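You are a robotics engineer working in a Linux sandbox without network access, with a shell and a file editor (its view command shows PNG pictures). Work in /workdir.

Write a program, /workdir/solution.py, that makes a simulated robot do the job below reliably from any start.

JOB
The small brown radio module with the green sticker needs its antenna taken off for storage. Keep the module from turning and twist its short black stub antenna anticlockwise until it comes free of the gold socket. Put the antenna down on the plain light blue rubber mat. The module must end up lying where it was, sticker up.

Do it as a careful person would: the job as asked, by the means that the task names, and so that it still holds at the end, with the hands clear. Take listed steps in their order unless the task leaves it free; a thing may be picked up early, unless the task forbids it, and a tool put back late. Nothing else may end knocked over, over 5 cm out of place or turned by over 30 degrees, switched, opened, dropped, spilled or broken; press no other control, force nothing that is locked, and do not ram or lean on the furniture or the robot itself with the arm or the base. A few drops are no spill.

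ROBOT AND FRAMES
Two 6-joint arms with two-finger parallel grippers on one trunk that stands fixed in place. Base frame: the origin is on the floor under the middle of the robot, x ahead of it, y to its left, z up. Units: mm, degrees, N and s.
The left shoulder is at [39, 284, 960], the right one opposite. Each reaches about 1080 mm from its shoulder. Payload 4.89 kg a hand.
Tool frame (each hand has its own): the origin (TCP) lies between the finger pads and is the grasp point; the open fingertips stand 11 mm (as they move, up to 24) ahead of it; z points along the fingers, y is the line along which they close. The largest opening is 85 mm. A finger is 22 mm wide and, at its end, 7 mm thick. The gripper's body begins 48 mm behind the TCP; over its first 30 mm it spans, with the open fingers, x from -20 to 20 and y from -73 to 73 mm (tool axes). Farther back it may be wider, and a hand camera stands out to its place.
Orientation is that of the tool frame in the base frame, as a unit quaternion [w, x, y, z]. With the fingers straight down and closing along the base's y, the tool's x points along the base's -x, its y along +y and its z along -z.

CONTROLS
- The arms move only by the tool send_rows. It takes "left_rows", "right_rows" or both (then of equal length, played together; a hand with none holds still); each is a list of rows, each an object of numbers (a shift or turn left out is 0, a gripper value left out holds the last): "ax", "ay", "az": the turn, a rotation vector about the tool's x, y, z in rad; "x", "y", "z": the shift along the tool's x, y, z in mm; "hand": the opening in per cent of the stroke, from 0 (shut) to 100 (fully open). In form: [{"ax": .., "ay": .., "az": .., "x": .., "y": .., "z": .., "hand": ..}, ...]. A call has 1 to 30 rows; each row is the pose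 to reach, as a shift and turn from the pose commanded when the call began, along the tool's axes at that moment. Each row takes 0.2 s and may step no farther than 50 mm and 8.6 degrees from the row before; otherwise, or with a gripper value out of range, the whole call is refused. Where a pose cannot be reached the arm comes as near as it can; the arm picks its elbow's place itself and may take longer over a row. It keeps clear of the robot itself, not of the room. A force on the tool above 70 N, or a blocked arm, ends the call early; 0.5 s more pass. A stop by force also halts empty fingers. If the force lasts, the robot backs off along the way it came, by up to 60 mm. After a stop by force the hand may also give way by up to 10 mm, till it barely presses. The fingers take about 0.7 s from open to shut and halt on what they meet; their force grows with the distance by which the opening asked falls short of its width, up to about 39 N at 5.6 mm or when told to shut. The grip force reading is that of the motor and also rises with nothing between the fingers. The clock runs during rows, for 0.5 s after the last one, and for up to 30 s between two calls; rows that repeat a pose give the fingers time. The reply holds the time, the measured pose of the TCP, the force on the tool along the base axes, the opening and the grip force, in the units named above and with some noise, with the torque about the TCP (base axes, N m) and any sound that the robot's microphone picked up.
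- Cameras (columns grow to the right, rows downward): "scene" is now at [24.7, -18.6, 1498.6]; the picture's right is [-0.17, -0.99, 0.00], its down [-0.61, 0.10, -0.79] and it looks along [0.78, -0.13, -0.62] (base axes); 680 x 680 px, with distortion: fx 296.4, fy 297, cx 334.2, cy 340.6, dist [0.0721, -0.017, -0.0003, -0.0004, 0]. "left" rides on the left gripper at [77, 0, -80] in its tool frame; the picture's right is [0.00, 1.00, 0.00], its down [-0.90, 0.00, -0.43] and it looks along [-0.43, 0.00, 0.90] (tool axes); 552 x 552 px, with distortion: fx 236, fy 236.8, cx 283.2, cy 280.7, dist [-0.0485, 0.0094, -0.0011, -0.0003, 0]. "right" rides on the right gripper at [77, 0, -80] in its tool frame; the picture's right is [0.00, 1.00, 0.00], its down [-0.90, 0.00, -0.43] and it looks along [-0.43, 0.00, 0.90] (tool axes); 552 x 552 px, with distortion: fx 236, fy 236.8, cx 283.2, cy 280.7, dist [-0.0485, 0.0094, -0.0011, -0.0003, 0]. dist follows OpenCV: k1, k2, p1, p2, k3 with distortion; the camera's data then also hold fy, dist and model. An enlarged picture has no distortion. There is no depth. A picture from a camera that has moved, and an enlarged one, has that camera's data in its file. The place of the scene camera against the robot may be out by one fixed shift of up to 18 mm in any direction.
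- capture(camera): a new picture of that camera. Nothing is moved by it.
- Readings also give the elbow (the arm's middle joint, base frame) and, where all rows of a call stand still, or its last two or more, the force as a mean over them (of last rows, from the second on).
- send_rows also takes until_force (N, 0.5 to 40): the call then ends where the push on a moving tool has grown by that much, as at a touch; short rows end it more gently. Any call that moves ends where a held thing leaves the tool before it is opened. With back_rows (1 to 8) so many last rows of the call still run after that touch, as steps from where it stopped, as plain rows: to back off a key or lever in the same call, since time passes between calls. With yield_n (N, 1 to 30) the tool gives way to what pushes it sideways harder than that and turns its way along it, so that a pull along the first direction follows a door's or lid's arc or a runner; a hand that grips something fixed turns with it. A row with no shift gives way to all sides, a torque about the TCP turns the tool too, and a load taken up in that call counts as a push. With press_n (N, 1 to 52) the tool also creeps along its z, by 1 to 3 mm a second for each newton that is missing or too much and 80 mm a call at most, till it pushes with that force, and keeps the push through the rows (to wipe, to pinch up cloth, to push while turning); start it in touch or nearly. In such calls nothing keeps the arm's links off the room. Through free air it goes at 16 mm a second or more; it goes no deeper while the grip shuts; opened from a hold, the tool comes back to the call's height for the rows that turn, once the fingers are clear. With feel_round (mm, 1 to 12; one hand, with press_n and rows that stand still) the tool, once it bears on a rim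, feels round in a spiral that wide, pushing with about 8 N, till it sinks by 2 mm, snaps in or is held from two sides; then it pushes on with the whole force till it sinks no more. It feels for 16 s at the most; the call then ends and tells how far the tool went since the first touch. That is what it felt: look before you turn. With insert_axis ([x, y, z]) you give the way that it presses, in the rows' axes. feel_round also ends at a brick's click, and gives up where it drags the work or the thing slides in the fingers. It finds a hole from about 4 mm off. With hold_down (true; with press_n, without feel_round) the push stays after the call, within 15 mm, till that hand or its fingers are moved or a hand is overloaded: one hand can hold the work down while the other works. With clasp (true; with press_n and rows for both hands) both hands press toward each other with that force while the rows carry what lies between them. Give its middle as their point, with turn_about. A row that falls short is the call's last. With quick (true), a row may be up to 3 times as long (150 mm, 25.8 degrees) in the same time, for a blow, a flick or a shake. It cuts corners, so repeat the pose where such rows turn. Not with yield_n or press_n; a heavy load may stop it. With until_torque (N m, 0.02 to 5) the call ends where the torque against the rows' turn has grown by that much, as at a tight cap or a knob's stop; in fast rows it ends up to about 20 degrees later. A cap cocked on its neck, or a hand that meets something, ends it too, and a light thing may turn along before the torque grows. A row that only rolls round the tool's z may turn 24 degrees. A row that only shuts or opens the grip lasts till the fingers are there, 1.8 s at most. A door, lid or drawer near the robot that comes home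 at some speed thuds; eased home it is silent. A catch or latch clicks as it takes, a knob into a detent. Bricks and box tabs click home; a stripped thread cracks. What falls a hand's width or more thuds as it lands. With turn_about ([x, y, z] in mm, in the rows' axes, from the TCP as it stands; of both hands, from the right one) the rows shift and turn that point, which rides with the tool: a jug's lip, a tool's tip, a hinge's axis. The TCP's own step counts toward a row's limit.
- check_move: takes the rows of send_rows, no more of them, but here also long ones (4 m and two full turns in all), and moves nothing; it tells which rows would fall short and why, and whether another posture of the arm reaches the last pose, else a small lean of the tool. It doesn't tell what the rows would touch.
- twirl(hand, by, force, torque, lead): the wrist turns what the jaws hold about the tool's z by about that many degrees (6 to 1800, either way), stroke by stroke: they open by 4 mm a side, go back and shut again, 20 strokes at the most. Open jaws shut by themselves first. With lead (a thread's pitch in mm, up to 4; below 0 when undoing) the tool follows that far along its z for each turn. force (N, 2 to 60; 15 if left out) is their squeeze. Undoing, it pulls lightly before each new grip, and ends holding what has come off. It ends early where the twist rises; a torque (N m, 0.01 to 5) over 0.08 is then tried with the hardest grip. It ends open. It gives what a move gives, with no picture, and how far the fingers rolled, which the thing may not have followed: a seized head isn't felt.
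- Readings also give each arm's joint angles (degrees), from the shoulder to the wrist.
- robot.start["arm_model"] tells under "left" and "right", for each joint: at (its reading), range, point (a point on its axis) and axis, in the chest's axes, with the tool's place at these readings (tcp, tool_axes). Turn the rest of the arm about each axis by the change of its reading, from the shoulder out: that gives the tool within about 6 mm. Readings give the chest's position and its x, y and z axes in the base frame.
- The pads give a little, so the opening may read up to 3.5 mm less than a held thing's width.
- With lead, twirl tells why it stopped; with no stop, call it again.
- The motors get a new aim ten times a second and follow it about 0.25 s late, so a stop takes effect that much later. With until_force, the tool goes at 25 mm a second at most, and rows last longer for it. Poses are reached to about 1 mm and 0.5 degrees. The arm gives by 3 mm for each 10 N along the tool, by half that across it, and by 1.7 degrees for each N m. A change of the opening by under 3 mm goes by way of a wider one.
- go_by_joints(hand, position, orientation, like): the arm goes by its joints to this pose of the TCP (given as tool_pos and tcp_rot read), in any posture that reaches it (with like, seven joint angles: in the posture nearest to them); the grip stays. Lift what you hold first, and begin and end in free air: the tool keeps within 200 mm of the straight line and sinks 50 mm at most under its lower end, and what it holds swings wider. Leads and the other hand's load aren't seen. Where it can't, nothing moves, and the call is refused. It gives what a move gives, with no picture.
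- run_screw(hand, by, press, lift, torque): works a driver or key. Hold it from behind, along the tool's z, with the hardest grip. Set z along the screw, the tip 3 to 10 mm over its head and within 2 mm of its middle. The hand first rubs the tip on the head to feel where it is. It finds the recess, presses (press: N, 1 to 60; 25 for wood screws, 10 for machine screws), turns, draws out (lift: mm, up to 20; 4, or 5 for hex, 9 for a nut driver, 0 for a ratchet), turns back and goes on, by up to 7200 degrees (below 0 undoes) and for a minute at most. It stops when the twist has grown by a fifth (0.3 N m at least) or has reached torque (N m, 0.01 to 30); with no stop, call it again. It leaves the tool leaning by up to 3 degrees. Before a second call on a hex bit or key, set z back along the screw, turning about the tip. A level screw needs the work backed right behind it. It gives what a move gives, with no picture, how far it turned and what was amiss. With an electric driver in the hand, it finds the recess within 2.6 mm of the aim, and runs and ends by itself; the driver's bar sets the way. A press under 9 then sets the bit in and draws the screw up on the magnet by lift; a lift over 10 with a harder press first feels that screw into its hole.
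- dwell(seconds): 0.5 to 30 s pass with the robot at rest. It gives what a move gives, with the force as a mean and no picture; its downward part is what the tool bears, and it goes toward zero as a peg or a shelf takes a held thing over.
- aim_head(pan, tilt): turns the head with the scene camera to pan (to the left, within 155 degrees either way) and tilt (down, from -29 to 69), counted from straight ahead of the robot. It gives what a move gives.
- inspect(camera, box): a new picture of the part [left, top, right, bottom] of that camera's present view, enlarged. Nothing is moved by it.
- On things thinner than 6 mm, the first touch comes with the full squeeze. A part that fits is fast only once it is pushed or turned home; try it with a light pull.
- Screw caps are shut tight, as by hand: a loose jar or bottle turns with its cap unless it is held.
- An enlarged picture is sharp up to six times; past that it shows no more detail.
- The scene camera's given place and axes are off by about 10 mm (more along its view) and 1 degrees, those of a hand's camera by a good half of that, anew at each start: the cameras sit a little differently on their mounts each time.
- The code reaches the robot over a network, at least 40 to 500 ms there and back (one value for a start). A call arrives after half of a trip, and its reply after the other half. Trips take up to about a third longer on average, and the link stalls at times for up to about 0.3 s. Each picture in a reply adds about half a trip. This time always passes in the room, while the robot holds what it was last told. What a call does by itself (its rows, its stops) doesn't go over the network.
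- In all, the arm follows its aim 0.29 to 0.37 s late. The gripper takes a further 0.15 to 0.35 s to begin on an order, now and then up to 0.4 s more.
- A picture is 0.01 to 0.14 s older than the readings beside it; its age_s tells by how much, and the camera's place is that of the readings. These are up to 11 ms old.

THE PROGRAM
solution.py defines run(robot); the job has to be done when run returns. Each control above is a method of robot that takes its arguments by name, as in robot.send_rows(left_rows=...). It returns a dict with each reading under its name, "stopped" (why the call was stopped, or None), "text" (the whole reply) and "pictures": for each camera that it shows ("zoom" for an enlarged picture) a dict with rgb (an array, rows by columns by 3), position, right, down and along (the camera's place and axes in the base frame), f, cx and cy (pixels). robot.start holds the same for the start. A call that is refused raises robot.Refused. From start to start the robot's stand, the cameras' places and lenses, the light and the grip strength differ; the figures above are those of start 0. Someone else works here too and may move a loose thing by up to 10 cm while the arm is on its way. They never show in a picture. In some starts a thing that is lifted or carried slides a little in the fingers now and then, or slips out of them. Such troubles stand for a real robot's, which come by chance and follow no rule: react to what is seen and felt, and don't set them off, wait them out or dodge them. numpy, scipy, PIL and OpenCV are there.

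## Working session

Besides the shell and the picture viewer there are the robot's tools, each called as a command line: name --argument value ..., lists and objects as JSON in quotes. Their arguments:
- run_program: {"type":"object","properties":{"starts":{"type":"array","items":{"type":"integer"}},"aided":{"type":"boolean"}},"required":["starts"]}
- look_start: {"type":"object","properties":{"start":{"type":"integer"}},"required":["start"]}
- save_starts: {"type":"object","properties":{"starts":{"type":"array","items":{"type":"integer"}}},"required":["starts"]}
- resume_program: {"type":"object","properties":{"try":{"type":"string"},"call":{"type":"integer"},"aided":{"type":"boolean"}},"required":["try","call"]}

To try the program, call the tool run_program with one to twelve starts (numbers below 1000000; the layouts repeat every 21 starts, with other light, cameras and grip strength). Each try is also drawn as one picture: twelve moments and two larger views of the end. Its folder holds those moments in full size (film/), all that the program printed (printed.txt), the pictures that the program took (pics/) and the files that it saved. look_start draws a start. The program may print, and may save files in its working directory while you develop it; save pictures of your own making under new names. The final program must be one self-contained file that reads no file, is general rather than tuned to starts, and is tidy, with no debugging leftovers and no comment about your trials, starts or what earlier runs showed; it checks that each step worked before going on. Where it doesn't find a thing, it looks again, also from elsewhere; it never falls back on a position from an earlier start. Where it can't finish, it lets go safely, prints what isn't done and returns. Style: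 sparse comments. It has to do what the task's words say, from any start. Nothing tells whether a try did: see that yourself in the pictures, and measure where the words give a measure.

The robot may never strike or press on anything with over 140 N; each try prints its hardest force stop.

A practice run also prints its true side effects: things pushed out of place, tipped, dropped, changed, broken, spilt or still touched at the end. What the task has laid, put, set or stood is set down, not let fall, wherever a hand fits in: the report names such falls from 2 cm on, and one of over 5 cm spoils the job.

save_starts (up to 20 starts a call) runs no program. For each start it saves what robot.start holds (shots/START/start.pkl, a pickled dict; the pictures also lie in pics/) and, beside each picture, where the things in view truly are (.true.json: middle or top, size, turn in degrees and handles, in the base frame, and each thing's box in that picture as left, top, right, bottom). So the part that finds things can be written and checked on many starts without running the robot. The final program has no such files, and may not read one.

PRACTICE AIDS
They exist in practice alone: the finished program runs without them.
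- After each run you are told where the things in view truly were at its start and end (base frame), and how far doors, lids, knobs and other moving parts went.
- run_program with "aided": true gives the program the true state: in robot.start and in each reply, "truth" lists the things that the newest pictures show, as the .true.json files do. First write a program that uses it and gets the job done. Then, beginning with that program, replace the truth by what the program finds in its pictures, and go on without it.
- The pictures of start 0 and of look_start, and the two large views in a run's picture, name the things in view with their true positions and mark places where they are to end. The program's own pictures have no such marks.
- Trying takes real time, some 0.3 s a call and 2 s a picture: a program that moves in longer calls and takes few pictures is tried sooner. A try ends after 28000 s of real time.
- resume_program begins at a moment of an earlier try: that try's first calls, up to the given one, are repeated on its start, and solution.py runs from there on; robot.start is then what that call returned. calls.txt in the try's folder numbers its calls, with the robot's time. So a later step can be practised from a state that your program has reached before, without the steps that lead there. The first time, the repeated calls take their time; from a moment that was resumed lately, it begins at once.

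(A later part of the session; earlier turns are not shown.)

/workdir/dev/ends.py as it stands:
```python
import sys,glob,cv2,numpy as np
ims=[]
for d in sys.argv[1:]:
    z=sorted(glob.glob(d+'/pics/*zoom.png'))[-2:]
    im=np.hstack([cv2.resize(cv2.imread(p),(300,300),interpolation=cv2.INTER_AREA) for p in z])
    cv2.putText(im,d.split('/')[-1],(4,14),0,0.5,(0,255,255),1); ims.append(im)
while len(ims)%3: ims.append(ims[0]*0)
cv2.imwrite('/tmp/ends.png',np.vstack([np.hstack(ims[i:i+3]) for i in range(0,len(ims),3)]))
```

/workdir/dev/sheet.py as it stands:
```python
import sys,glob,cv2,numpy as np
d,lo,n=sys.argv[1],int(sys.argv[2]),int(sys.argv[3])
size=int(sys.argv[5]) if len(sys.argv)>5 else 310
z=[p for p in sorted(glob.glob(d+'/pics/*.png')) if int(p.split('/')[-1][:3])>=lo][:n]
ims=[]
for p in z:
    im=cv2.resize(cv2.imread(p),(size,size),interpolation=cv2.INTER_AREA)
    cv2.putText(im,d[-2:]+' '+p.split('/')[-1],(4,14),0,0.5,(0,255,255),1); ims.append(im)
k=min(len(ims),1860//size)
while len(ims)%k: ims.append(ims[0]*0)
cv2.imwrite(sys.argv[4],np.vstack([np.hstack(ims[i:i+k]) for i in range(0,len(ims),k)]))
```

View /tmp/a.png

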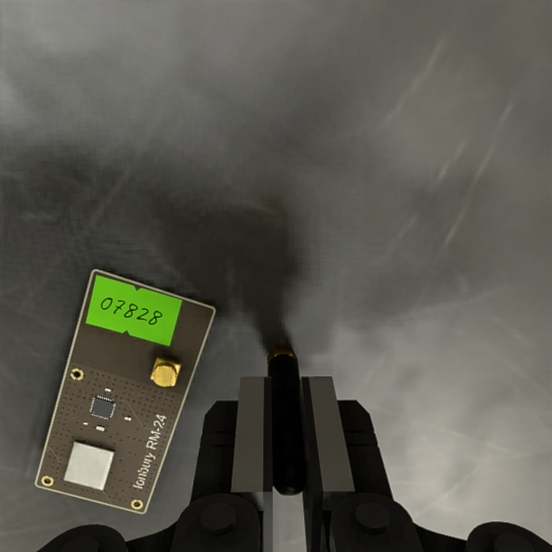

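run_program --starts '[61,62,63,64,65,66,67,68,69,70,71,72]'

```text
start 61: the program ran to its end; ended at 271 s after 165 calls; force stops 0; side effects: none; picture: runs/045_start61/film.png
truly, at the start (base frame, mm): radio module middle [791.0, 130.0, 805.0], turned 0.0 degrees; blue repair board middle [790.0, -350.0, 801.0], turned -90.0 degrees; stub antenna middle [807.0, 121.0, 832.0], turned 0.0 degrees; flux pen middle [876.0, -136.0, 806.0], turned -88.0 degrees; soldering iron cord middle [1007.0, -303.0, 807.0]; blue heat mat middle [950.0, -135.0, 801.0], turned -90.0 degrees; purple pasted board middle [965.0, -460.0, 801.0], turned -78.0 degrees; solder reel middle [1045.0, -445.0, 813.0], turned -70.0 degrees; flux brush middle [931.0, -4.0, 806.0], turned -10.0 degrees; clogged fume filter middle [1079.0, -122.0, 882.0], turned -90.0 degrees; TARE key middle [911.0, -653.0, 822.0], slid to -0.0 (shut 0.0, open 2.0)
truly, at the end (base frame, mm): radio module middle [793.0, 133.0, 805.0], turned -4.0 degrees
truly, parts that move: TARE key slides from 0 (shut) to 2 (open) mm: -0 at the start, -0 to -0 on the way, -0 at the end; soldering station switch turns from -12 (shut) to 12 (open) degrees: -12 at the start, -12 to -12 on the way, -12 at the end
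Done.

start 62: the program ran to its end; ended at 213 s after 110 calls; force stops 0; side effects: none; picture: runs/045_start62/film.png
truly, at the start (base frame, mm): radio module middle [791.0, 130.0, 805.0], turned 0.0 degrees; blue repair board middle [790.0, -350.0, 801.0], turned -90.0 degrees; stub antenna middle [807.0, 121.0, 832.0], turned 0.0 degrees; flux pen middle [876.0, -136.0, 806.0], turned -88.0 degrees; coin cell marked C middle [915.0, 478.0, 802.0], turned 30.0 degrees; coin cell marked B middle [903.0, 514.0, 802.0], turned 30.0 degrees; blue heat mat middle [950.0, -135.0, 801.0], turned -90.0 degrees; flux brush middle [931.0, -4.0, 806.0], turned -10.0 degrees; mini USB plug middle [1046.0, 324.0, 811.0], turned -178.0 degrees; soldering iron cord middle [1007.0, -303.0, 807.0]
truly, at the end (base frame, mm): radio module middle [791.0, 129.0, 805.0], turned 1.0 degrees
truly, parts that move: fume fan switch turns from -12 (shut) to 12 (open) degrees: -12 at the start, -12 to -12 on the way, -12 at the end; soldering station switch turns from -12 (shut) to 12 (open) degrees: -12 at the start, -12 to -12 on the way, -12 at the end
Done.

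start 63: the program ran to its end; ended at 215 s after 116 calls; force stops 0; side effects: none; picture: runs/045_start63/film.png
truly, at the start (base frame, mm): radio module middle [791.0, 80.0, 805.0], turned 0.0 degrees; blue repair board middle [790.0, -400.0, 801.0], turned -90.0 degrees; flux pen middle [876.0, -186.0, 806.0], turned -88.0 degrees; stub antenna middle [807.0, 71.0, 832.0], turned 0.0 degrees; blue heat mat middle [950.0, -185.0, 801.0], turned -90.0 degrees
truly, at the end (base frame, mm): radio module middle [790.0, 80.0, 805.0], turned 0.0 degrees
truly, parts that move: soldering station switch turns from -12 (shut) to 12 (open) degrees: -12 at the start, -12 to -12 on the way, -12 at the end; inner whip antenna turns from 0 (shut) to 90 (open) degrees: 87.9 at the start, 87.9 to 87.9 on the way, 87.9 at the end; inner antenna swivel turns from 0 (shut) to 100 (open) degrees: -0 at the start, -0 to -0 on the way, -0 at the end
Done.

start 64: the program ran to its end; ended at 239 s after 126 calls; force stops 0; side effects: none; picture: runs/045_start64/film.png
truly, at the start (base frame, mm): radio module middle [741.0, 180.0, 805.0], turned 0.0 degrees; stub antenna middle [757.0, 171.0, 832.0], turned 0.0 degrees; blue repair board middle [740.0, -300.0, 801.0], turned -90.0 degrees; flux pen middle [826.0, -86.0, 806.0], turned -88.0 degrees; coin cell marked B middle [853.0, 564.0, 802.0], turned 30.0 degrees
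truly, at the end (base frame, mm): radio module middle [741.0, 180.0, 805.0], turned -1.0 degrees
truly, parts that move: soldering station switch turns from -12 (shut) to 12 (open) degrees: -12 at the start, -12 to -12 on the way, -12 at the end
Done.

start 65: the program ran to its end; ended at 230 s after 127 calls; force stops 0; side effects: none; picture: runs/045_start65/film.png
truly, at the start (base frame, mm): radio module middle [791.0, 130.0, 805.0], turned 0.0 degrees; blue repair board middle [790.0, -350.0, 801.0], turned -90.0 degrees; flux pen middle [876.0, -136.0, 806.0], turned -88.0 degrees; stub antenna middle [807.0, 121.0, 832.0], turned 0.0 degrees; blue heat mat middle [950.0, -135.0, 801.0], turned -90.0 degrees; soldering iron cord middle [1007.0, -303.0, 807.0]; purple pasted board middle [965.0, -460.0, 801.0], turned -78.0 degrees
truly, at the end (base frame, mm): radio module middle [791.0, 130.0, 805.0], turned 1.0 degrees
truly, parts that move: soldering station switch turns from -12 (shut) to 12 (open) degrees: -12 at the start, -12 to -12 on the way, -12 at the end; inner whip antenna turns from 0 (shut) to 90 (open) degrees: 87.9 at the start, 87.9 to 87.9 on the way, 87.9 at the end; inner antenna swivel turns from 0 (shut) to 100 (open) degrees: -0 at the start, -0 to -0 on the way, -0 at the end
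Done.

start 66: the program ran to its end; ended at 217 s after 112 calls; force stops 0; side effects: none; picture: runs/045_start66/film.png
truly, at the start (base frame, mm): radio module middle [791.0, 80.0, 805.0], turned 0.0 degrees; blue repair board middle [790.0, -400.0, 801.0], turned -90.0 degrees; stub antenna middle [807.0, 71.0, 832.0], turned 0.0 degrees; flux pen middle [876.0, -186.0, 806.0], turned -88.0 degrees; blue heat mat middle [950.0, -185.0, 801.0], turned -90.0 degrees; soldering iron cord middle [1007.0, -353.0, 807.0]; flux brush middle [931.0, -54.0, 806.0], turned -10.0 degrees; purple pasted board middle [965.0, -510.0, 801.0], turned -78.0 degrees; clogged fume filter middle [1079.0, -172.0, 882.0], turned -90.0 degrees; coin cell marked B middle [903.0, 464.0, 802.0], turned 30.0 degrees
truly, at the end (base frame, mm): radio module middle [791.0, 80.0, 805.0], turned -1.0 degrees
truly, parts that move: fume fan switch turns from -12 (shut) to 12 (open) degrees: -12 at the start, -12 to -12 on the way, -12 at the end; soldering station switch turns from -12 (shut) to 12 (open) degrees: -12 at the start, -12 to -12 on the way, -12 at the end
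Done.

start 67: the program ran to its end; ended at 224 s after 121 calls; force stops 0; side effects: none; picture: runs/045_start67/film.png
truly, at the start (base frame, mm): radio module middle [741.0, 180.0, 805.0], turned 0.0 degrees; stub antenna middle [757.0, 171.0, 832.0], turned 0.0 degrees; blue repair board middle [740.0, -300.0, 801.0], turned -90.0 degrees; flux pen middle [826.0, -86.0, 806.0], turned -88.0 degrees; coin cell marked C middle [865.0, 528.0, 802.0], turned 30.0 degrees; dark red radio development board middle [998.0, 304.0, 808.0], turned 2.0 degrees; mini USB plug middle [996.0, 374.0, 811.0], turned -178.0 degrees; soldering iron cord middle [957.0, -253.0, 807.0]; coin cell marked B middle [853.0, 564.0, 802.0], turned 30.0 degrees; purple pasted board middle [915.0, -410.0, 801.0], turned -78.0 degrees; flux brush middle [881.0, 46.0, 806.0], turned -10.0 degrees; blue heat mat middle [900.0, -85.0, 801.0], turned -90.0 degrees; coin cell marked A middle [865.0, 600.0, 802.0], turned 30.0 degrees; alcohol dispenser middle [990.0, 65.0, 842.0], turned -90.0 degrees; solder reel middle [995.0, -395.0, 813.0], turned -70.0 degrees; black USB lead middle [1047.0, 455.0, 818.0]
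truly, at the end (base frame, mm): radio module middle [741.0, 180.0, 805.0], turned -1.0 degrees
truly, parts that move: fume fan switch turns from -12 (shut) to 12 (open) degrees: -12 at the start, -12 to -12 on the way, -12 at the end; TARE key slides from 0 (shut) to 2 (open) mm: -0 at the start, -0 to -0 on the way, -0 at the end; soldering station switch turns from -12 (shut) to 12 (open) degrees: -12 at the start, -12 to -12 on the way, -12 at the end
Done.

start 68: the program ran to its end; ended at 199 s after 108 calls; force stops 0; side effects: none; picture: runs/045_start68/film.png
truly, at the start (base frame, mm): radio module middle [791.0, 130.0, 805.0], turned 0.0 degrees; stub antenna middle [807.0, 121.0, 832.0], turned 0.0 degrees; blue repair board middle [790.0, -350.0, 801.0], turned -90.0 degrees
truly, at the end (base frame, mm): radio module middle [792.0, 130.0, 805.0], turned -2.0 degrees
truly, parts that move: soldering station switch turns from -12 (shut) to 12 (open) degrees: -12 at the start, -12 to -12 on the way, -12 at the end
Done.

start 69: the program ran to its end; ended at 211 s after 115 calls; force stops 0; side effects: none; picture: runs/045_start69/film.png
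truly, at the start (base frame, mm): radio module middle [791.0, 80.0, 805.0], turned 0.0 degrees; blue repair board middle [790.0, -400.0, 801.0], turned -90.0 degrees; stub antenna middle [807.0, 71.0, 832.0], turned 0.0 degrees; flux pen middle [876.0, -186.0, 806.0], turned -88.0 degrees; blue heat mat middle [950.0, -185.0, 801.0], turned -90.0 degrees; soldering iron cord middle [1007.0, -353.0, 807.0]; purple pasted board middle [965.0, -510.0, 801.0], turned -78.0 degrees; coin cell marked A middle [915.0, 500.0, 802.0], turned 30.0 degrees; dark red radio development board middle [1048.0, 204.0, 808.0], turned 2.0 degrees; mini USB plug middle [1046.0, 274.0, 811.0], turned -178.0 degrees; flux brush middle [931.0, -54.0, 806.0], turned -10.0 degrees; solder reel middle [1045.0, -495.0, 813.0], turned -70.0 degrees
truly, at the end (base frame, mm): radio module middle [791.0, 79.0, 805.0], turned 2.0 degrees
truly, parts that move: soldering station switch turns from -12 (shut) to 12 (open) degrees: -12 at the start, -12 to -12 on the way, -12 at the end
Done.

start 70: the program ran to its end; ended at 250 s after 123 calls; force stops 0; side effects: none; picture: runs/045_start70/film.png
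truly, at the start (base frame, mm): radio module middle [741.0, 180.0, 805.0], turned 0.0 degrees; stub antenna middle [757.0, 171.0, 832.0], turned 0.0 degrees; blue repair board middle [740.0, -300.0, 801.0], turned -90.0 degrees; flux brush middle [881.0, 46.0, 806.0], turned -10.0 degrees; flux pen middle [826.0, -86.0, 806.0], turned -88.0 degrees; dark red radio development board middle [998.0, 304.0, 808.0], turned 2.0 degrees; coin cell marked C middle [865.0, 528.0, 802.0], turned 30.0 degrees; mini USB plug middle [996.0, 374.0, 811.0], turned -178.0 degrees; coin cell marked B middle [853.0, 564.0, 802.0], turned 30.0 degrees; alcohol dispenser middle [990.0, 65.0, 842.0], turned -90.0 degrees
truly, at the end (base frame, mm): radio module middle [741.0, 180.0, 805.0], turned -1.0 degrees
truly, parts that move: fume fan switch turns from -12 (shut) to 12 (open) degrees: -12 at the start, -12 to -12 on the way, -12 at the end; soldering station switch turns from -12 (shut) to 12 (open) degrees: -12 at the start, -12 to -12 on the way, -12 at the end
Done.

start 71: the program ran to its end; ended at 192 s after 112 calls; force stops 0; side effects: none; picture: runs/045_start71/film.png
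truly, at the start (base frame, mm): radio module middle [791.0, 130.0, 805.0], turned 0.0 degrees; blue repair board middle [790.0, -350.0, 801.0], turned -90.0 degrees; flux pen middle [876.0, -136.0, 806.0], turned -88.0 degrees; stub antenna middle [807.0, 121.0, 832.0], turned 0.0 degrees; blue heat mat middle [950.0, -135.0, 801.0], turned -90.0 degrees; soldering iron cord middle [1007.0, -303.0, 807.0]; flux brush middle [931.0, -4.0, 806.0], turned -10.0 degrees; purple pasted board middle [965.0, -460.0, 801.0], turned -78.0 degrees
truly, at the end (base frame, mm): radio module middle [791.0, 130.0, 805.0], turned 0.0 degrees
truly, parts that move: soldering station switch turns from -12 (shut) to 12 (open) degrees: -12 at the start, -12 to -12 on the way, -12 at the end
Done.

start 72: the program ran to its end; ended at 189 s after 112 calls; force stops 0; side effects: none; picture: runs/045_start72/film.png
truly, at the start (base frame, mm): radio module middle [791.0, 80.0, 805.0], turned 0.0 degrees; blue repair board middle [790.0, -400.0, 801.0], turned -90.0 degrees; stub antenna middle [807.0, 71.0, 832.0], turned 0.0 degrees; coin cell marked C middle [915.0, 428.0, 802.0], turned 30.0 degrees; coin cell marked B middle [903.0, 464.0, 802.0], turned 30.0 degrees; coin cell marked A middle [915.0, 500.0, 802.0], turned 30.0 degrees; flux pen middle [876.0, -186.0, 806.0], turned -88.0 degrees; mini USB plug middle [1046.0, 274.0, 811.0], turned -178.0 degrees; dark red radio development board middle [1048.0, 204.0, 808.0], turned 2.0 degrees; bronze pocket drive middle [1020.0, 490.0, 804.0], turned -78.0 degrees; coin cell tester middle [940.0, 620.0, 811.0], turned -90.0 degrees
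truly, at the end (base frame, mm): radio module middle [791.0, 80.0, 805.0], turned -1.0 degrees
truly, parts that move: soldering station switch turns from -12 (shut) to 12 (open) degrees: -12 at the start, -12 to -12 on the way, -12 at the end
Done.
```

```bash
cd /workdir && md5sum solution.py && cp solution.py dev/solution_38d769.py && python3 dev/ends.py runs/045_start*; for d in runs/045_start*; do echo ${d##*start} $(ls $d/pics/*.png | wc -l) pictures; done | tr '\n' ';'
```

```text
38d76932dbf22b3ef9e02f870435f710  solution.py
61 25 pictures;62 21 pictures;63 21 pictures;64 21 pictures;65 23 pictures;66 21 pictures;67 21 pictures;68 21 pictures;69 21 pictures;70 21 pictures;71 21 pictures;72 21 pictures;
```

View /tmp/ends.png

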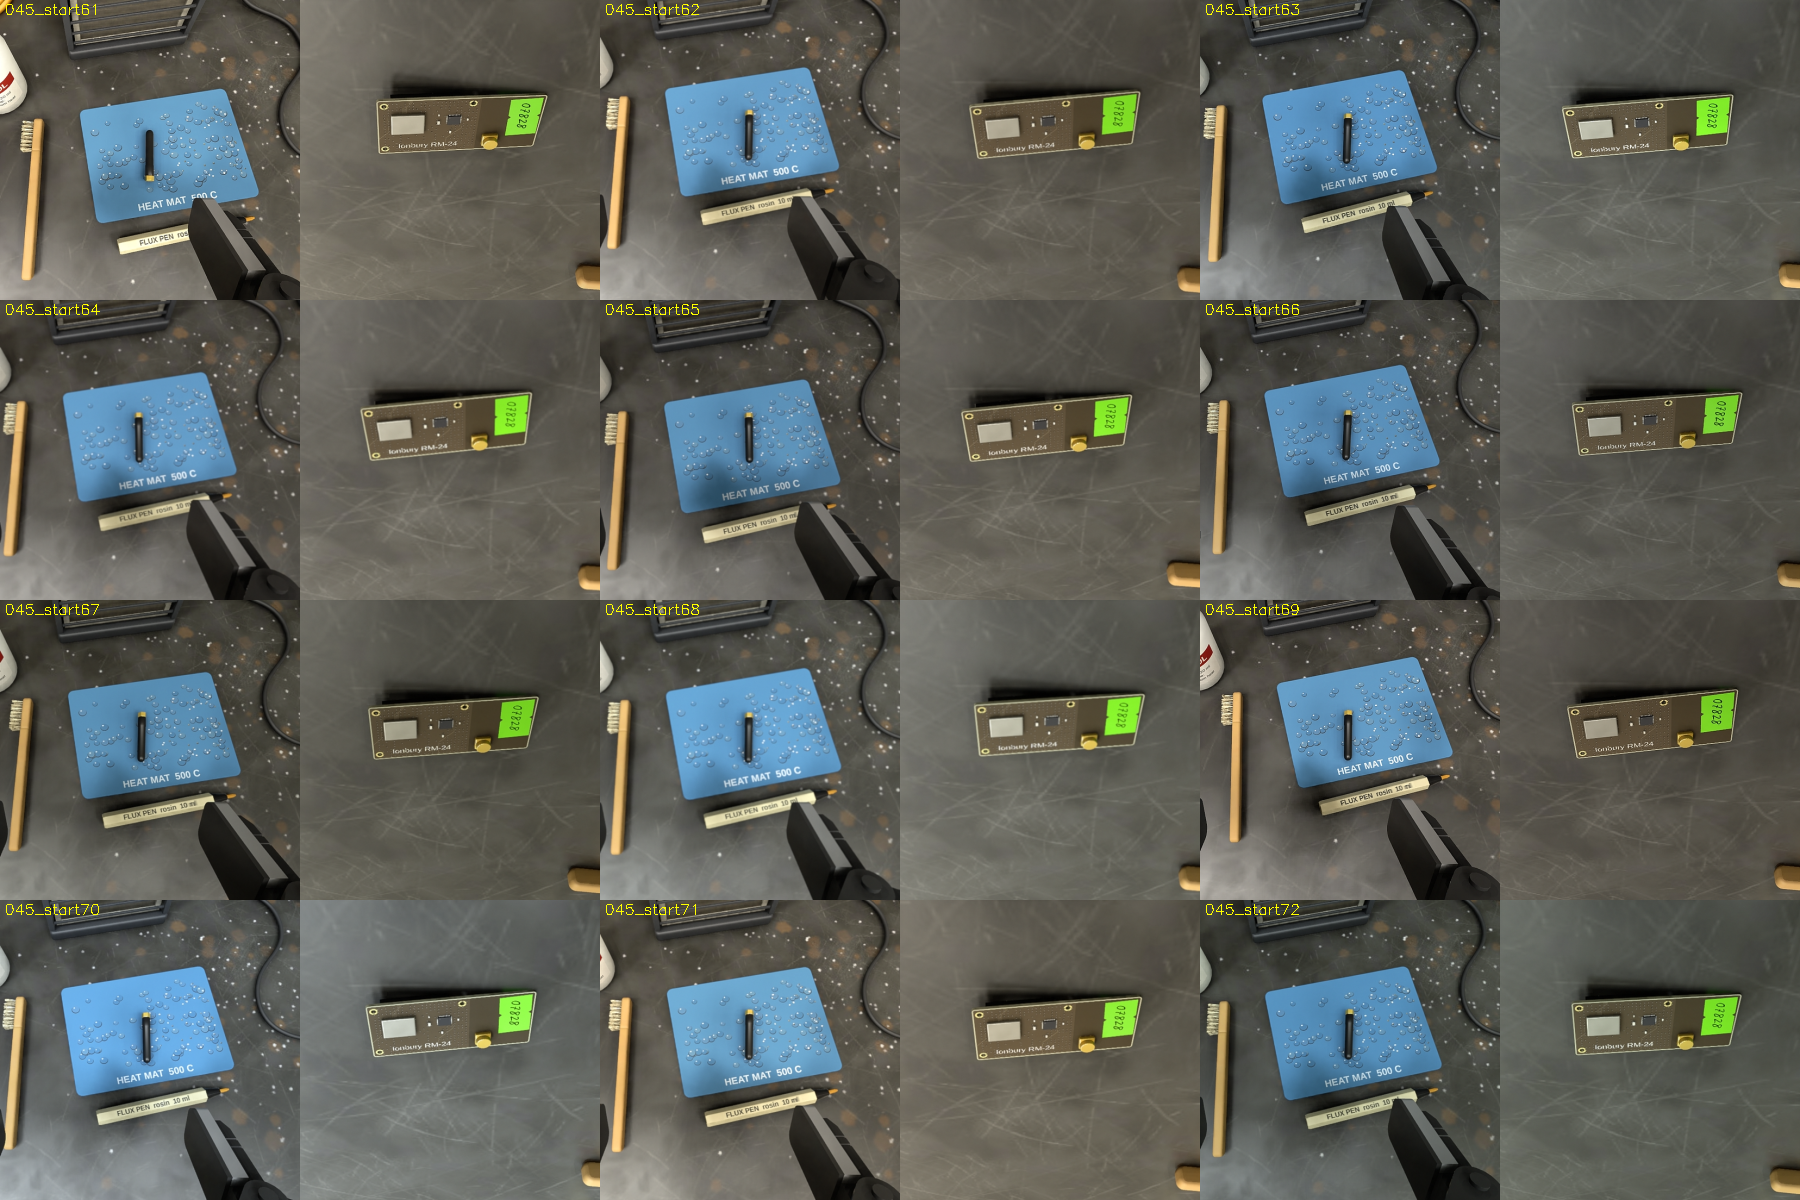

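```bash
cd /workdir && md5sum solution.py && python3 dev/sheet.py runs/045_start61 60 6 /tmp/a.png; python3 dev/sheet.py runs/045_start65 60 6 /tmp/b.png; python3 -c "
import cv2,numpy as np
cv2.imwrite('/tmp/a.png',np.vstack([cv2.imread('/tmp/a.png'),cv2.imread('/tmp/b.png')]))"
```

```text
38d76932dbf22b3ef9e02f870435f710  solution.py
```

View /tmp/a.png

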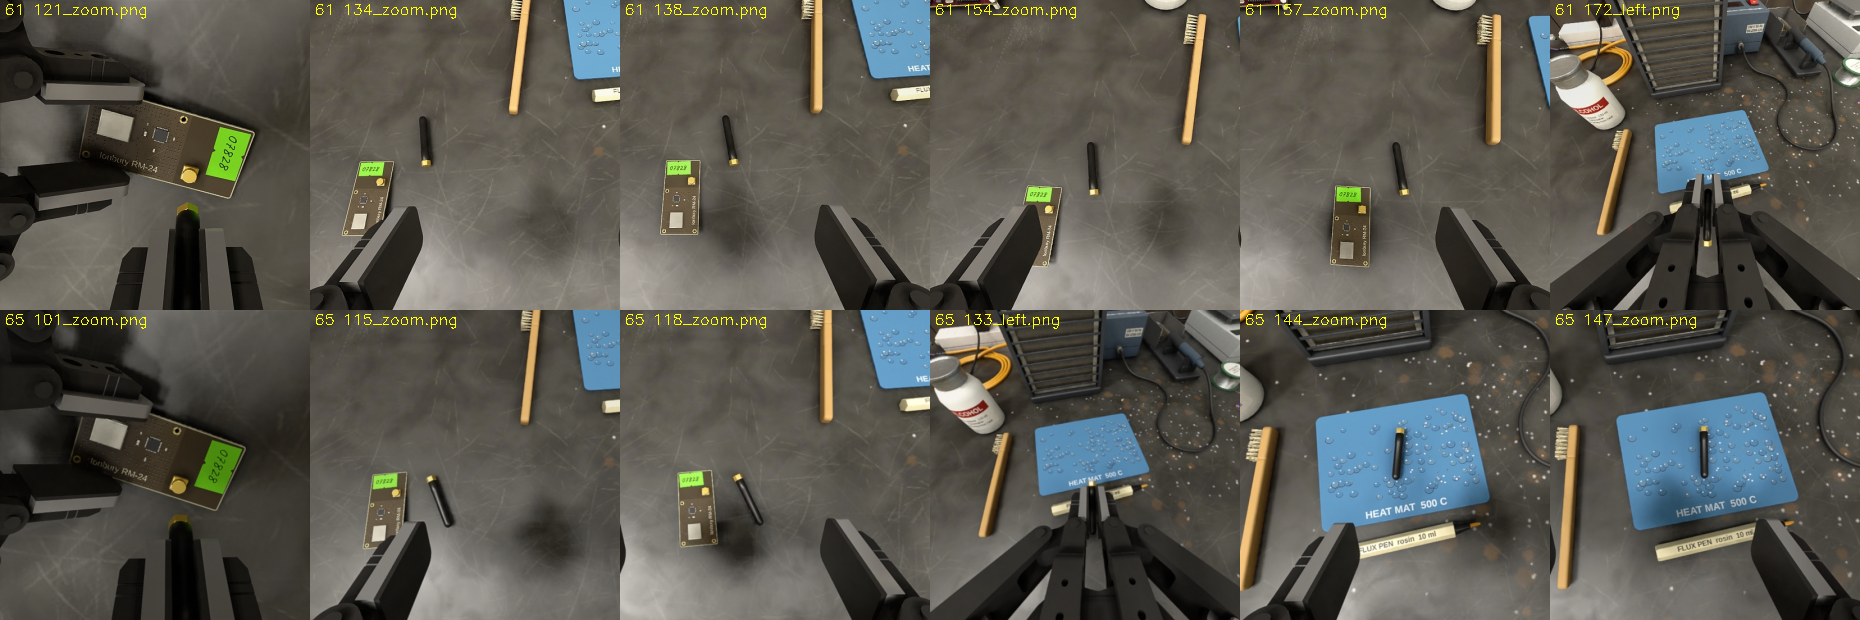

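run_program --starts '[73,74,75,76,77,78,79,80,81,82,83,84]'

```text
start 73: the program ran to its end; ended at 191 s after 111 calls; force stops 0; side effects: none; picture: runs/046_start73/film.png
truly, at the start (base frame, mm): radio module middle [741.0, 180.0, 805.0], turned 0.0 degrees; stub antenna middle [757.0, 171.0, 832.0], turned 0.0 degrees; blue repair board middle [740.0, -300.0, 801.0], turned -90.0 degrees; coin cell marked C middle [865.0, 528.0, 802.0], turned 30.0 degrees; dark red radio development board middle [998.0, 304.0, 808.0], turned 2.0 degrees; mini USB plug middle [996.0, 374.0, 811.0], turned -178.0 degrees; coin cell marked B middle [853.0, 564.0, 802.0], turned 30.0 degrees; flux brush middle [881.0, 46.0, 806.0], turned -10.0 degrees; flux pen middle [826.0, -86.0, 806.0], turned -88.0 degrees; coin cell marked A middle [865.0, 600.0, 802.0], turned 30.0 degrees; purple pasted board middle [915.0, -410.0, 801.0], turned -78.0 degrees; alcohol dispenser middle [990.0, 65.0, 842.0], turned -90.0 degrees; soldering iron cord middle [957.0, -253.0, 807.0]; black USB lead middle [1047.0, 455.0, 818.0]; red computer serial wire middle [1074.0, 345.0, 806.0]; white computer serial wire middle [1076.0, 345.0, 806.0]
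truly, at the end (base frame, mm): radio module middle [741.0, 179.0, 805.0], turned 1.0 degrees
truly, parts that move: fume fan switch turns from -12 (shut) to 12 (open) degrees: -12 at the start, -12 to -12 on the way, -12 at the end; soldering station switch turns from -12 (shut) to 12 (open) degrees: -12 at the start, -12 to -12 on the way, -12 at the end
Done.

start 74: the program ran to its end; ended at 194 s after 115 calls; force stops 0; side effects: none; picture: runs/046_start74/film.png
truly, at the start (base frame, mm): radio module middle [791.0, 130.0, 805.0], turned 0.0 degrees; blue repair board middle [790.0, -350.0, 801.0], turned -90.0 degrees; stub antenna middle [807.0, 121.0, 832.0], turned 0.0 degrees; flux pen middle [876.0, -136.0, 806.0], turned -88.0 degrees
truly, at the end (base frame, mm): radio module middle [791.0, 130.0, 805.0], turned 0.0 degrees
truly, parts that move: fume fan switch turns from -12 (shut) to 12 (open) degrees: -12 at the start, -12 to -12 on the way, -12 at the end; soldering station switch turns from -12 (shut) to 12 (open) degrees: -12 at the start, -12 to -12 on the way, -12 at the end; inner whip antenna turns from 0 (shut) to 90 (open) degrees: 87.9 at the start, 87.9 to 87.9 on the way, 87.9 at the end
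Done.

start 75: the program ran to its end; ended at 198 s after 114 calls; force stops 0; side effects: none; picture: runs/046_start75/film.png
truly, at the start (base frame, mm): radio module middle [791.0, 80.0, 805.0], turned 0.0 degrees; blue repair board middle [790.0, -400.0, 801.0], turned -90.0 degrees; flux pen middle [876.0, -186.0, 806.0], turned -88.0 degrees; blue heat mat middle [950.0, -185.0, 801.0], turned -90.0 degrees; stub antenna middle [807.0, 71.0, 832.0], turned 0.0 degrees; flux brush middle [931.0, -54.0, 806.0], turned -10.0 degrees; soldering iron cord middle [1007.0, -353.0, 807.0]; clogged fume filter middle [1079.0, -172.0, 882.0], turned -90.0 degrees; purple pasted board middle [965.0, -510.0, 801.0], turned -78.0 degrees; fume fan middle [1100.0, -172.0, 869.0], turned -90.0 degrees; alcohol dispenser middle [1040.0, -35.0, 842.0], turned -90.0 degrees
truly, at the end (base frame, mm): radio module middle [791.0, 79.0, 805.0], turned 1.0 degrees
truly, parts that move: soldering station switch turns from -12 (shut) to 12 (open) degrees: -12 at the start, -12 to -12 on the way, -12 at the end
Done.

start 76: the program ran to its end; ended at 224 s after 128 calls; force stops 0; side effects: none; picture: runs/046_start76/film.png
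truly, at the start (base frame, mm): radio module middle [741.0, 180.0, 805.0], turned 0.0 degrees; stub antenna middle [757.0, 171.0, 832.0], turned 0.0 degrees; blue repair board middle [740.0, -300.0, 801.0], turned -90.0 degrees; flux pen middle [826.0, -85.0, 806.0], turned -88.0 degrees
truly, at the end (base frame, mm): radio module middle [741.0, 181.0, 805.0], turned -2.0 degrees
truly, parts that move: soldering station switch turns from -12 (shut) to 12 (open) degrees: -12 at the start, -12 to -12 on the way, -12 at the end; yellow pairing button slides from 0 (shut) to 1 (open) mm: -0 at the start, -0 to -0 on the way, -0 at the end; inner whip antenna turns from 0 (shut) to 90 (open) degrees: 87.9 at the start, 87.9 to 87.9 on the way, 87.9 at the end
Done.

start 77: the program ran to its end; ended at 203 s after 116 calls; force stops 0; side effects: none; picture: runs/046_start77/film.png
truly, at the start (base frame, mm): radio module middle [791.0, 130.0, 805.0], turned 0.0 degrees; stub antenna middle [807.0, 121.0, 832.0], turned 0.0 degrees; coin cell marked C middle [915.0, 478.0, 802.0], turned 30.0 degrees; blue repair board middle [790.0, -350.0, 801.0], turned -90.0 degrees
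truly, at the end (base frame, mm): radio module middle [791.0, 130.0, 805.0], turned 0.0 degrees
truly, parts that move: soldering station switch turns from -12 (shut) to 12 (open) degrees: -12 at the start, -12 to -12 on the way, -12 at the end; inner whip antenna turns from 0 (shut) to 90 (open) degrees: 87.9 at the start, 87.9 to 87.9 on the way, 87.9 at the end
Done.

start 78: the program ran to its end; ended at 227 s after 115 calls; force stops 0; side effects: none; picture: runs/046_start78/film.png
truly, at the start (base frame, mm): radio module middle [791.0, 130.0, 805.0], turned 0.0 degrees; stub antenna middle [807.0, 121.0, 832.0], turned 0.0 degrees; blue repair board middle [790.0, -350.0, 801.0], turned -90.0 degrees; flux pen middle [876.0, -136.0, 806.0], turned -88.0 degrees; flux brush middle [931.0, -4.0, 806.0], turned -10.0 degrees; blue heat mat middle [950.0, -135.0, 801.0], turned -90.0 degrees
truly, at the end (base frame, mm): radio module middle [791.0, 129.0, 805.0], turned 1.0 degrees
truly, parts that move: fume fan switch turns from -12 (shut) to 12 (open) degrees: -12 at the start, -12 to -12 on the way, -12 at the end; soldering station switch turns from -12 (shut) to 12 (open) degrees: -12 at the start, -12 to -12 on the way, -12 at the end; inner whip antenna turns from 0 (shut) to 90 (open) degrees: 87.9 at the start, 87.9 to 87.9 on the way, 87.9 at the end; inner antenna swivel turns from 0 (shut) to 100 (open) degrees: -0 at the start, -0 to -0 on the way, -0 at the end
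Done.

start 79: the program ran to its end; ended at 209 s after 112 calls; force stops 0; side effects: none; picture: runs/046_start79/film.png
truly, at the start (base frame, mm): radio module middle [791.0, 130.0, 805.0], turned 0.0 degrees; stub antenna middle [807.0, 121.0, 832.0], turned 0.0 degrees; blue repair board middle [790.0, -350.0, 801.0], turned -90.0 degrees; coin cell marked C middle [915.0, 478.0, 802.0], turned 30.0 degrees; flux pen middle [876.0, -136.0, 806.0], turned -88.0 degrees
truly, at the end (base frame, mm): radio module middle [792.0, 128.0, 805.0], turned 2.0 degrees
truly, parts that move: inner whip antenna turns from 0 (shut) to 90 (open) degrees: 87.9 at the start, 87.9 to 87.9 on the way, 87.9 at the end; soldering station switch turns from -12 (shut) to 12 (open) degrees: -12 at the start, -12 to -12 on the way, -12 at the end; yellow pairing button slides from 0 (shut) to 1 (open) mm: -0 at the start, -0 to -0 on the way, -0 at the end
Done.

start 80: the program ran to its end; ended at 185 s after 112 calls; force stops 0; side effects: none; picture: runs/046_start80/film.png
truly, at the start (base frame, mm): radio module middle [791.0, 130.0, 805.0], turned 0.0 degrees; stub antenna middle [807.0, 121.0, 832.0], turned 0.0 degrees; blue repair board middle [790.0, -350.0, 801.0], turned -90.0 degrees; flux pen middle [876.0, -136.0, 806.0], turned -88.0 degrees; blue heat mat middle [950.0, -135.0, 801.0], turned -90.0 degrees; flux brush middle [931.0, -4.0, 806.0], turned -10.0 degrees
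truly, at the end (base frame, mm): radio module middle [791.0, 131.0, 805.0], turned -1.0 degrees
truly, parts that move: soldering station switch turns from -12 (shut) to 12 (open) degrees: -12 at the start, -12 to -12 on the way, -12 at the end
Done.

start 81: the program ran to its end; ended at 224 s after 126 calls; force stops 0; side effects: none; picture: runs/046_start81/film.png
truly, at the start (base frame, mm): radio module middle [791.0, 130.0, 805.0], turned 0.0 degrees; blue repair board middle [790.0, -350.0, 801.0], turned -90.0 degrees; stub antenna middle [807.0, 121.0, 832.0], turned 0.0 degrees; flux pen middle [876.0, -136.0, 806.0], turned -88.0 degrees; blue heat mat middle [950.0, -135.0, 801.0], turned -90.0 degrees; soldering iron cord middle [1007.0, -303.0, 807.0]
truly, at the end (base frame, mm): radio module middle [792.0, 132.0, 805.0], turned -1.0 degrees
truly, parts that move: fume fan switch turns from -12 (shut) to 12 (open) degrees: -12 at the start, -12 to -12 on the way, -12 at the end; soldering station switch turns from -12 (shut) to 12 (open) degrees: -12 at the start, -12 to -12 on the way, -12 at the end
Done.

start 82: the program ran to its end; ended at 267 s after 126 calls; force stops 0; side effects: none; picture: runs/046_start82/film.png
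truly, at the start (base frame, mm): radio module middle [791.0, 130.0, 805.0], turned 0.0 degrees; stub antenna middle [807.0, 121.0, 832.0], turned 0.0 degrees; blue repair board middle [790.0, -350.0, 801.0], turned -90.0 degrees; flux pen middle [876.0, -136.0, 806.0], turned -88.0 degrees
truly, at the end (base frame, mm): radio module middle [792.0, 131.0, 805.0], turned -1.0 degrees
truly, parts that move: soldering station switch turns from -12 (shut) to 12 (open) degrees: -12 at the start, -12 to -12 on the way, -12 at the end; yellow pairing button slides from 0 (shut) to 1 (open) mm: -0 at the start, -0 to -0 on the way, -0 at the end; inner whip antenna turns from 0 (shut) to 90 (open) degrees: 87.9 at the start, 87.9 to 87.9 on the way, 87.9 at the end
Done.

start 83: the program ran to its end; ended at 231 s after 130 calls; force stops 0; side effects: none; picture: runs/046_start83/film.png
truly, at the start (base frame, mm): radio module middle [791.0, 130.0, 805.0], turned 0.0 degrees; stub antenna middle [807.0, 121.0, 832.0], turned 0.0 degrees; blue repair board middle [790.0, -350.0, 801.0], turned -90.0 degrees; flux pen middle [876.0, -136.0, 806.0], turned -88.0 degrees
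truly, at the end (base frame, mm): radio module middle [792.0, 131.0, 805.0], turned -2.0 degrees
truly, parts that move: fume fan switch turns from -12 (shut) to 12 (open) degrees: -12 at the start, -12 to -12 on the way, -12 at the end; soldering station switch turns from -12 (shut) to 12 (open) degrees: -12 at the start, -12 to -12 on the way, -12 at the end
Done.

start 84: the program ran to its end; ended at 218 s after 119 calls; force stops 0; side effects: none; picture: runs/046_start84/film.png
truly, at the start (base frame, mm): radio module middle [791.0, 80.0, 805.0], turned 0.0 degrees; blue repair board middle [790.0, -400.0, 801.0], turned -90.0 degrees; flux pen middle [876.0, -186.0, 806.0], turned -88.0 degrees; stub antenna middle [807.0, 71.0, 832.0], turned 0.0 degrees; blue heat mat middle [950.0, -185.0, 801.0], turned -90.0 degrees; soldering iron cord middle [1007.0, -353.0, 807.0]; flux brush middle [931.0, -54.0, 806.0], turned -10.0 degrees; purple pasted board middle [965.0, -510.0, 801.0], turned -78.0 degrees; clogged fume filter middle [1079.0, -172.0, 882.0], turned -90.0 degrees
truly, at the end (base frame, mm): radio module middle [791.0, 81.0, 805.0], turned -1.0 degrees
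truly, parts that move: fume fan switch turns from -12 (shut) to 12 (open) degrees: -12 at the start, -12 to -12 on the way, -12 at the end; soldering station switch turns from -12 (shut) to 12 (open) degrees: -12 at the start, -12 to -12 on the way, -12 at the end
Done.
```

```bash
cd /workdir && md5sum solution.py runs/046_start84/solution.py runs/045_start61/solution.py && python3 dev/ends.py runs/046_start*; for d in runs/046_start*; do echo ${d##*start} $(ls $d/pics/*.png | wc -l) pictures; done | tr '\n' ';'; echo
python3 - <<'E'
import glob,cv2,numpy as np
rows=[]
for d in sorted(glob.glob('runs/046_start*')):
    z=sorted(glob.glob(d+'/pics/*.png'))
    if len(z)==21: continue
    ims=[]
    for p in z[14:20]:
        im=cv2.resize(cv2.imread(p),(300,300),interpolation=cv2.INTER_AREA)
        cv2.putText(im,d[-2:]+' '+p.split('/')[-1],(4,14),0,0.5,(0,255,255),1); ims.append(im)
    rows.append(np.hstack(ims))
cv2.imwrite('/tmp/a.png',np.vstack(rows) if rows else np.zeros((8,8,3),np.uint8))
E
python3 -m pyflakes solution.py; awk 'length>120' solution.py | wc -l; grep -nE 'open\(|truth|pickle|imwrite|np\.load' solution.py; grep -n 'print(' solution.py
```

```text
38d76932dbf22b3ef9e02f870435f710  solution.py
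38d76932dbf22b3ef9e02f870435f710  runs/046_start84/solution.py
38d76932dbf22b3ef9e02f870435f710  runs/045_start61/solution.py
73 21 pictures;74 21 pictures;75 21 pictures;76 21 pictures;77 21 pictures;78 21 pictures;79 21 pictures;80 21 pictures;81 21 pictures;82 21 pictures;83 21 pictures;84 21 pictures;
0
889:                print(f"The {hand} hand isn't clear: {trouble}.")
897:        print(f"Stopped: {trouble}.")
900:    print("Not done: " + "; ".join(undone) + "." if undone else "Done.")
python3.13: No module named pyflakes
```

View /tmp/ends.png

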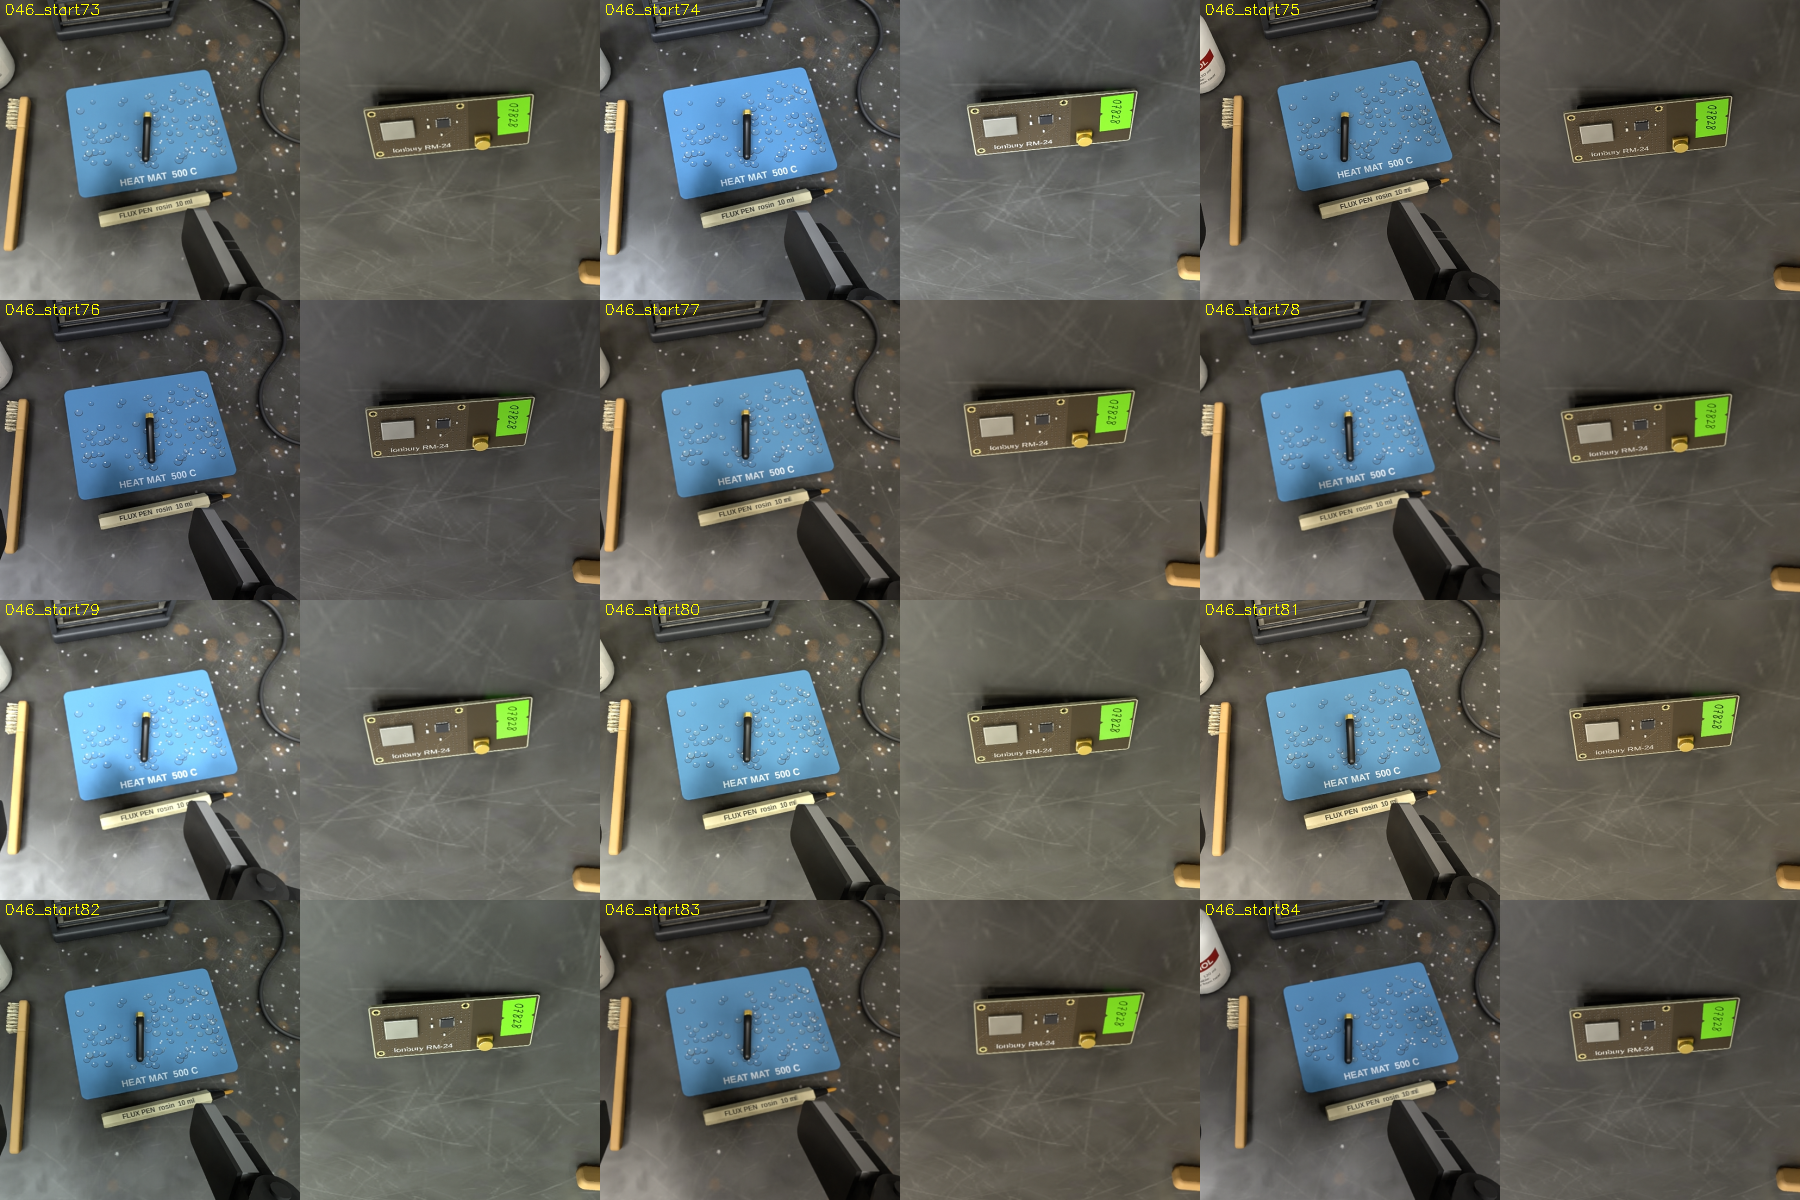

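View /tmp/a.png

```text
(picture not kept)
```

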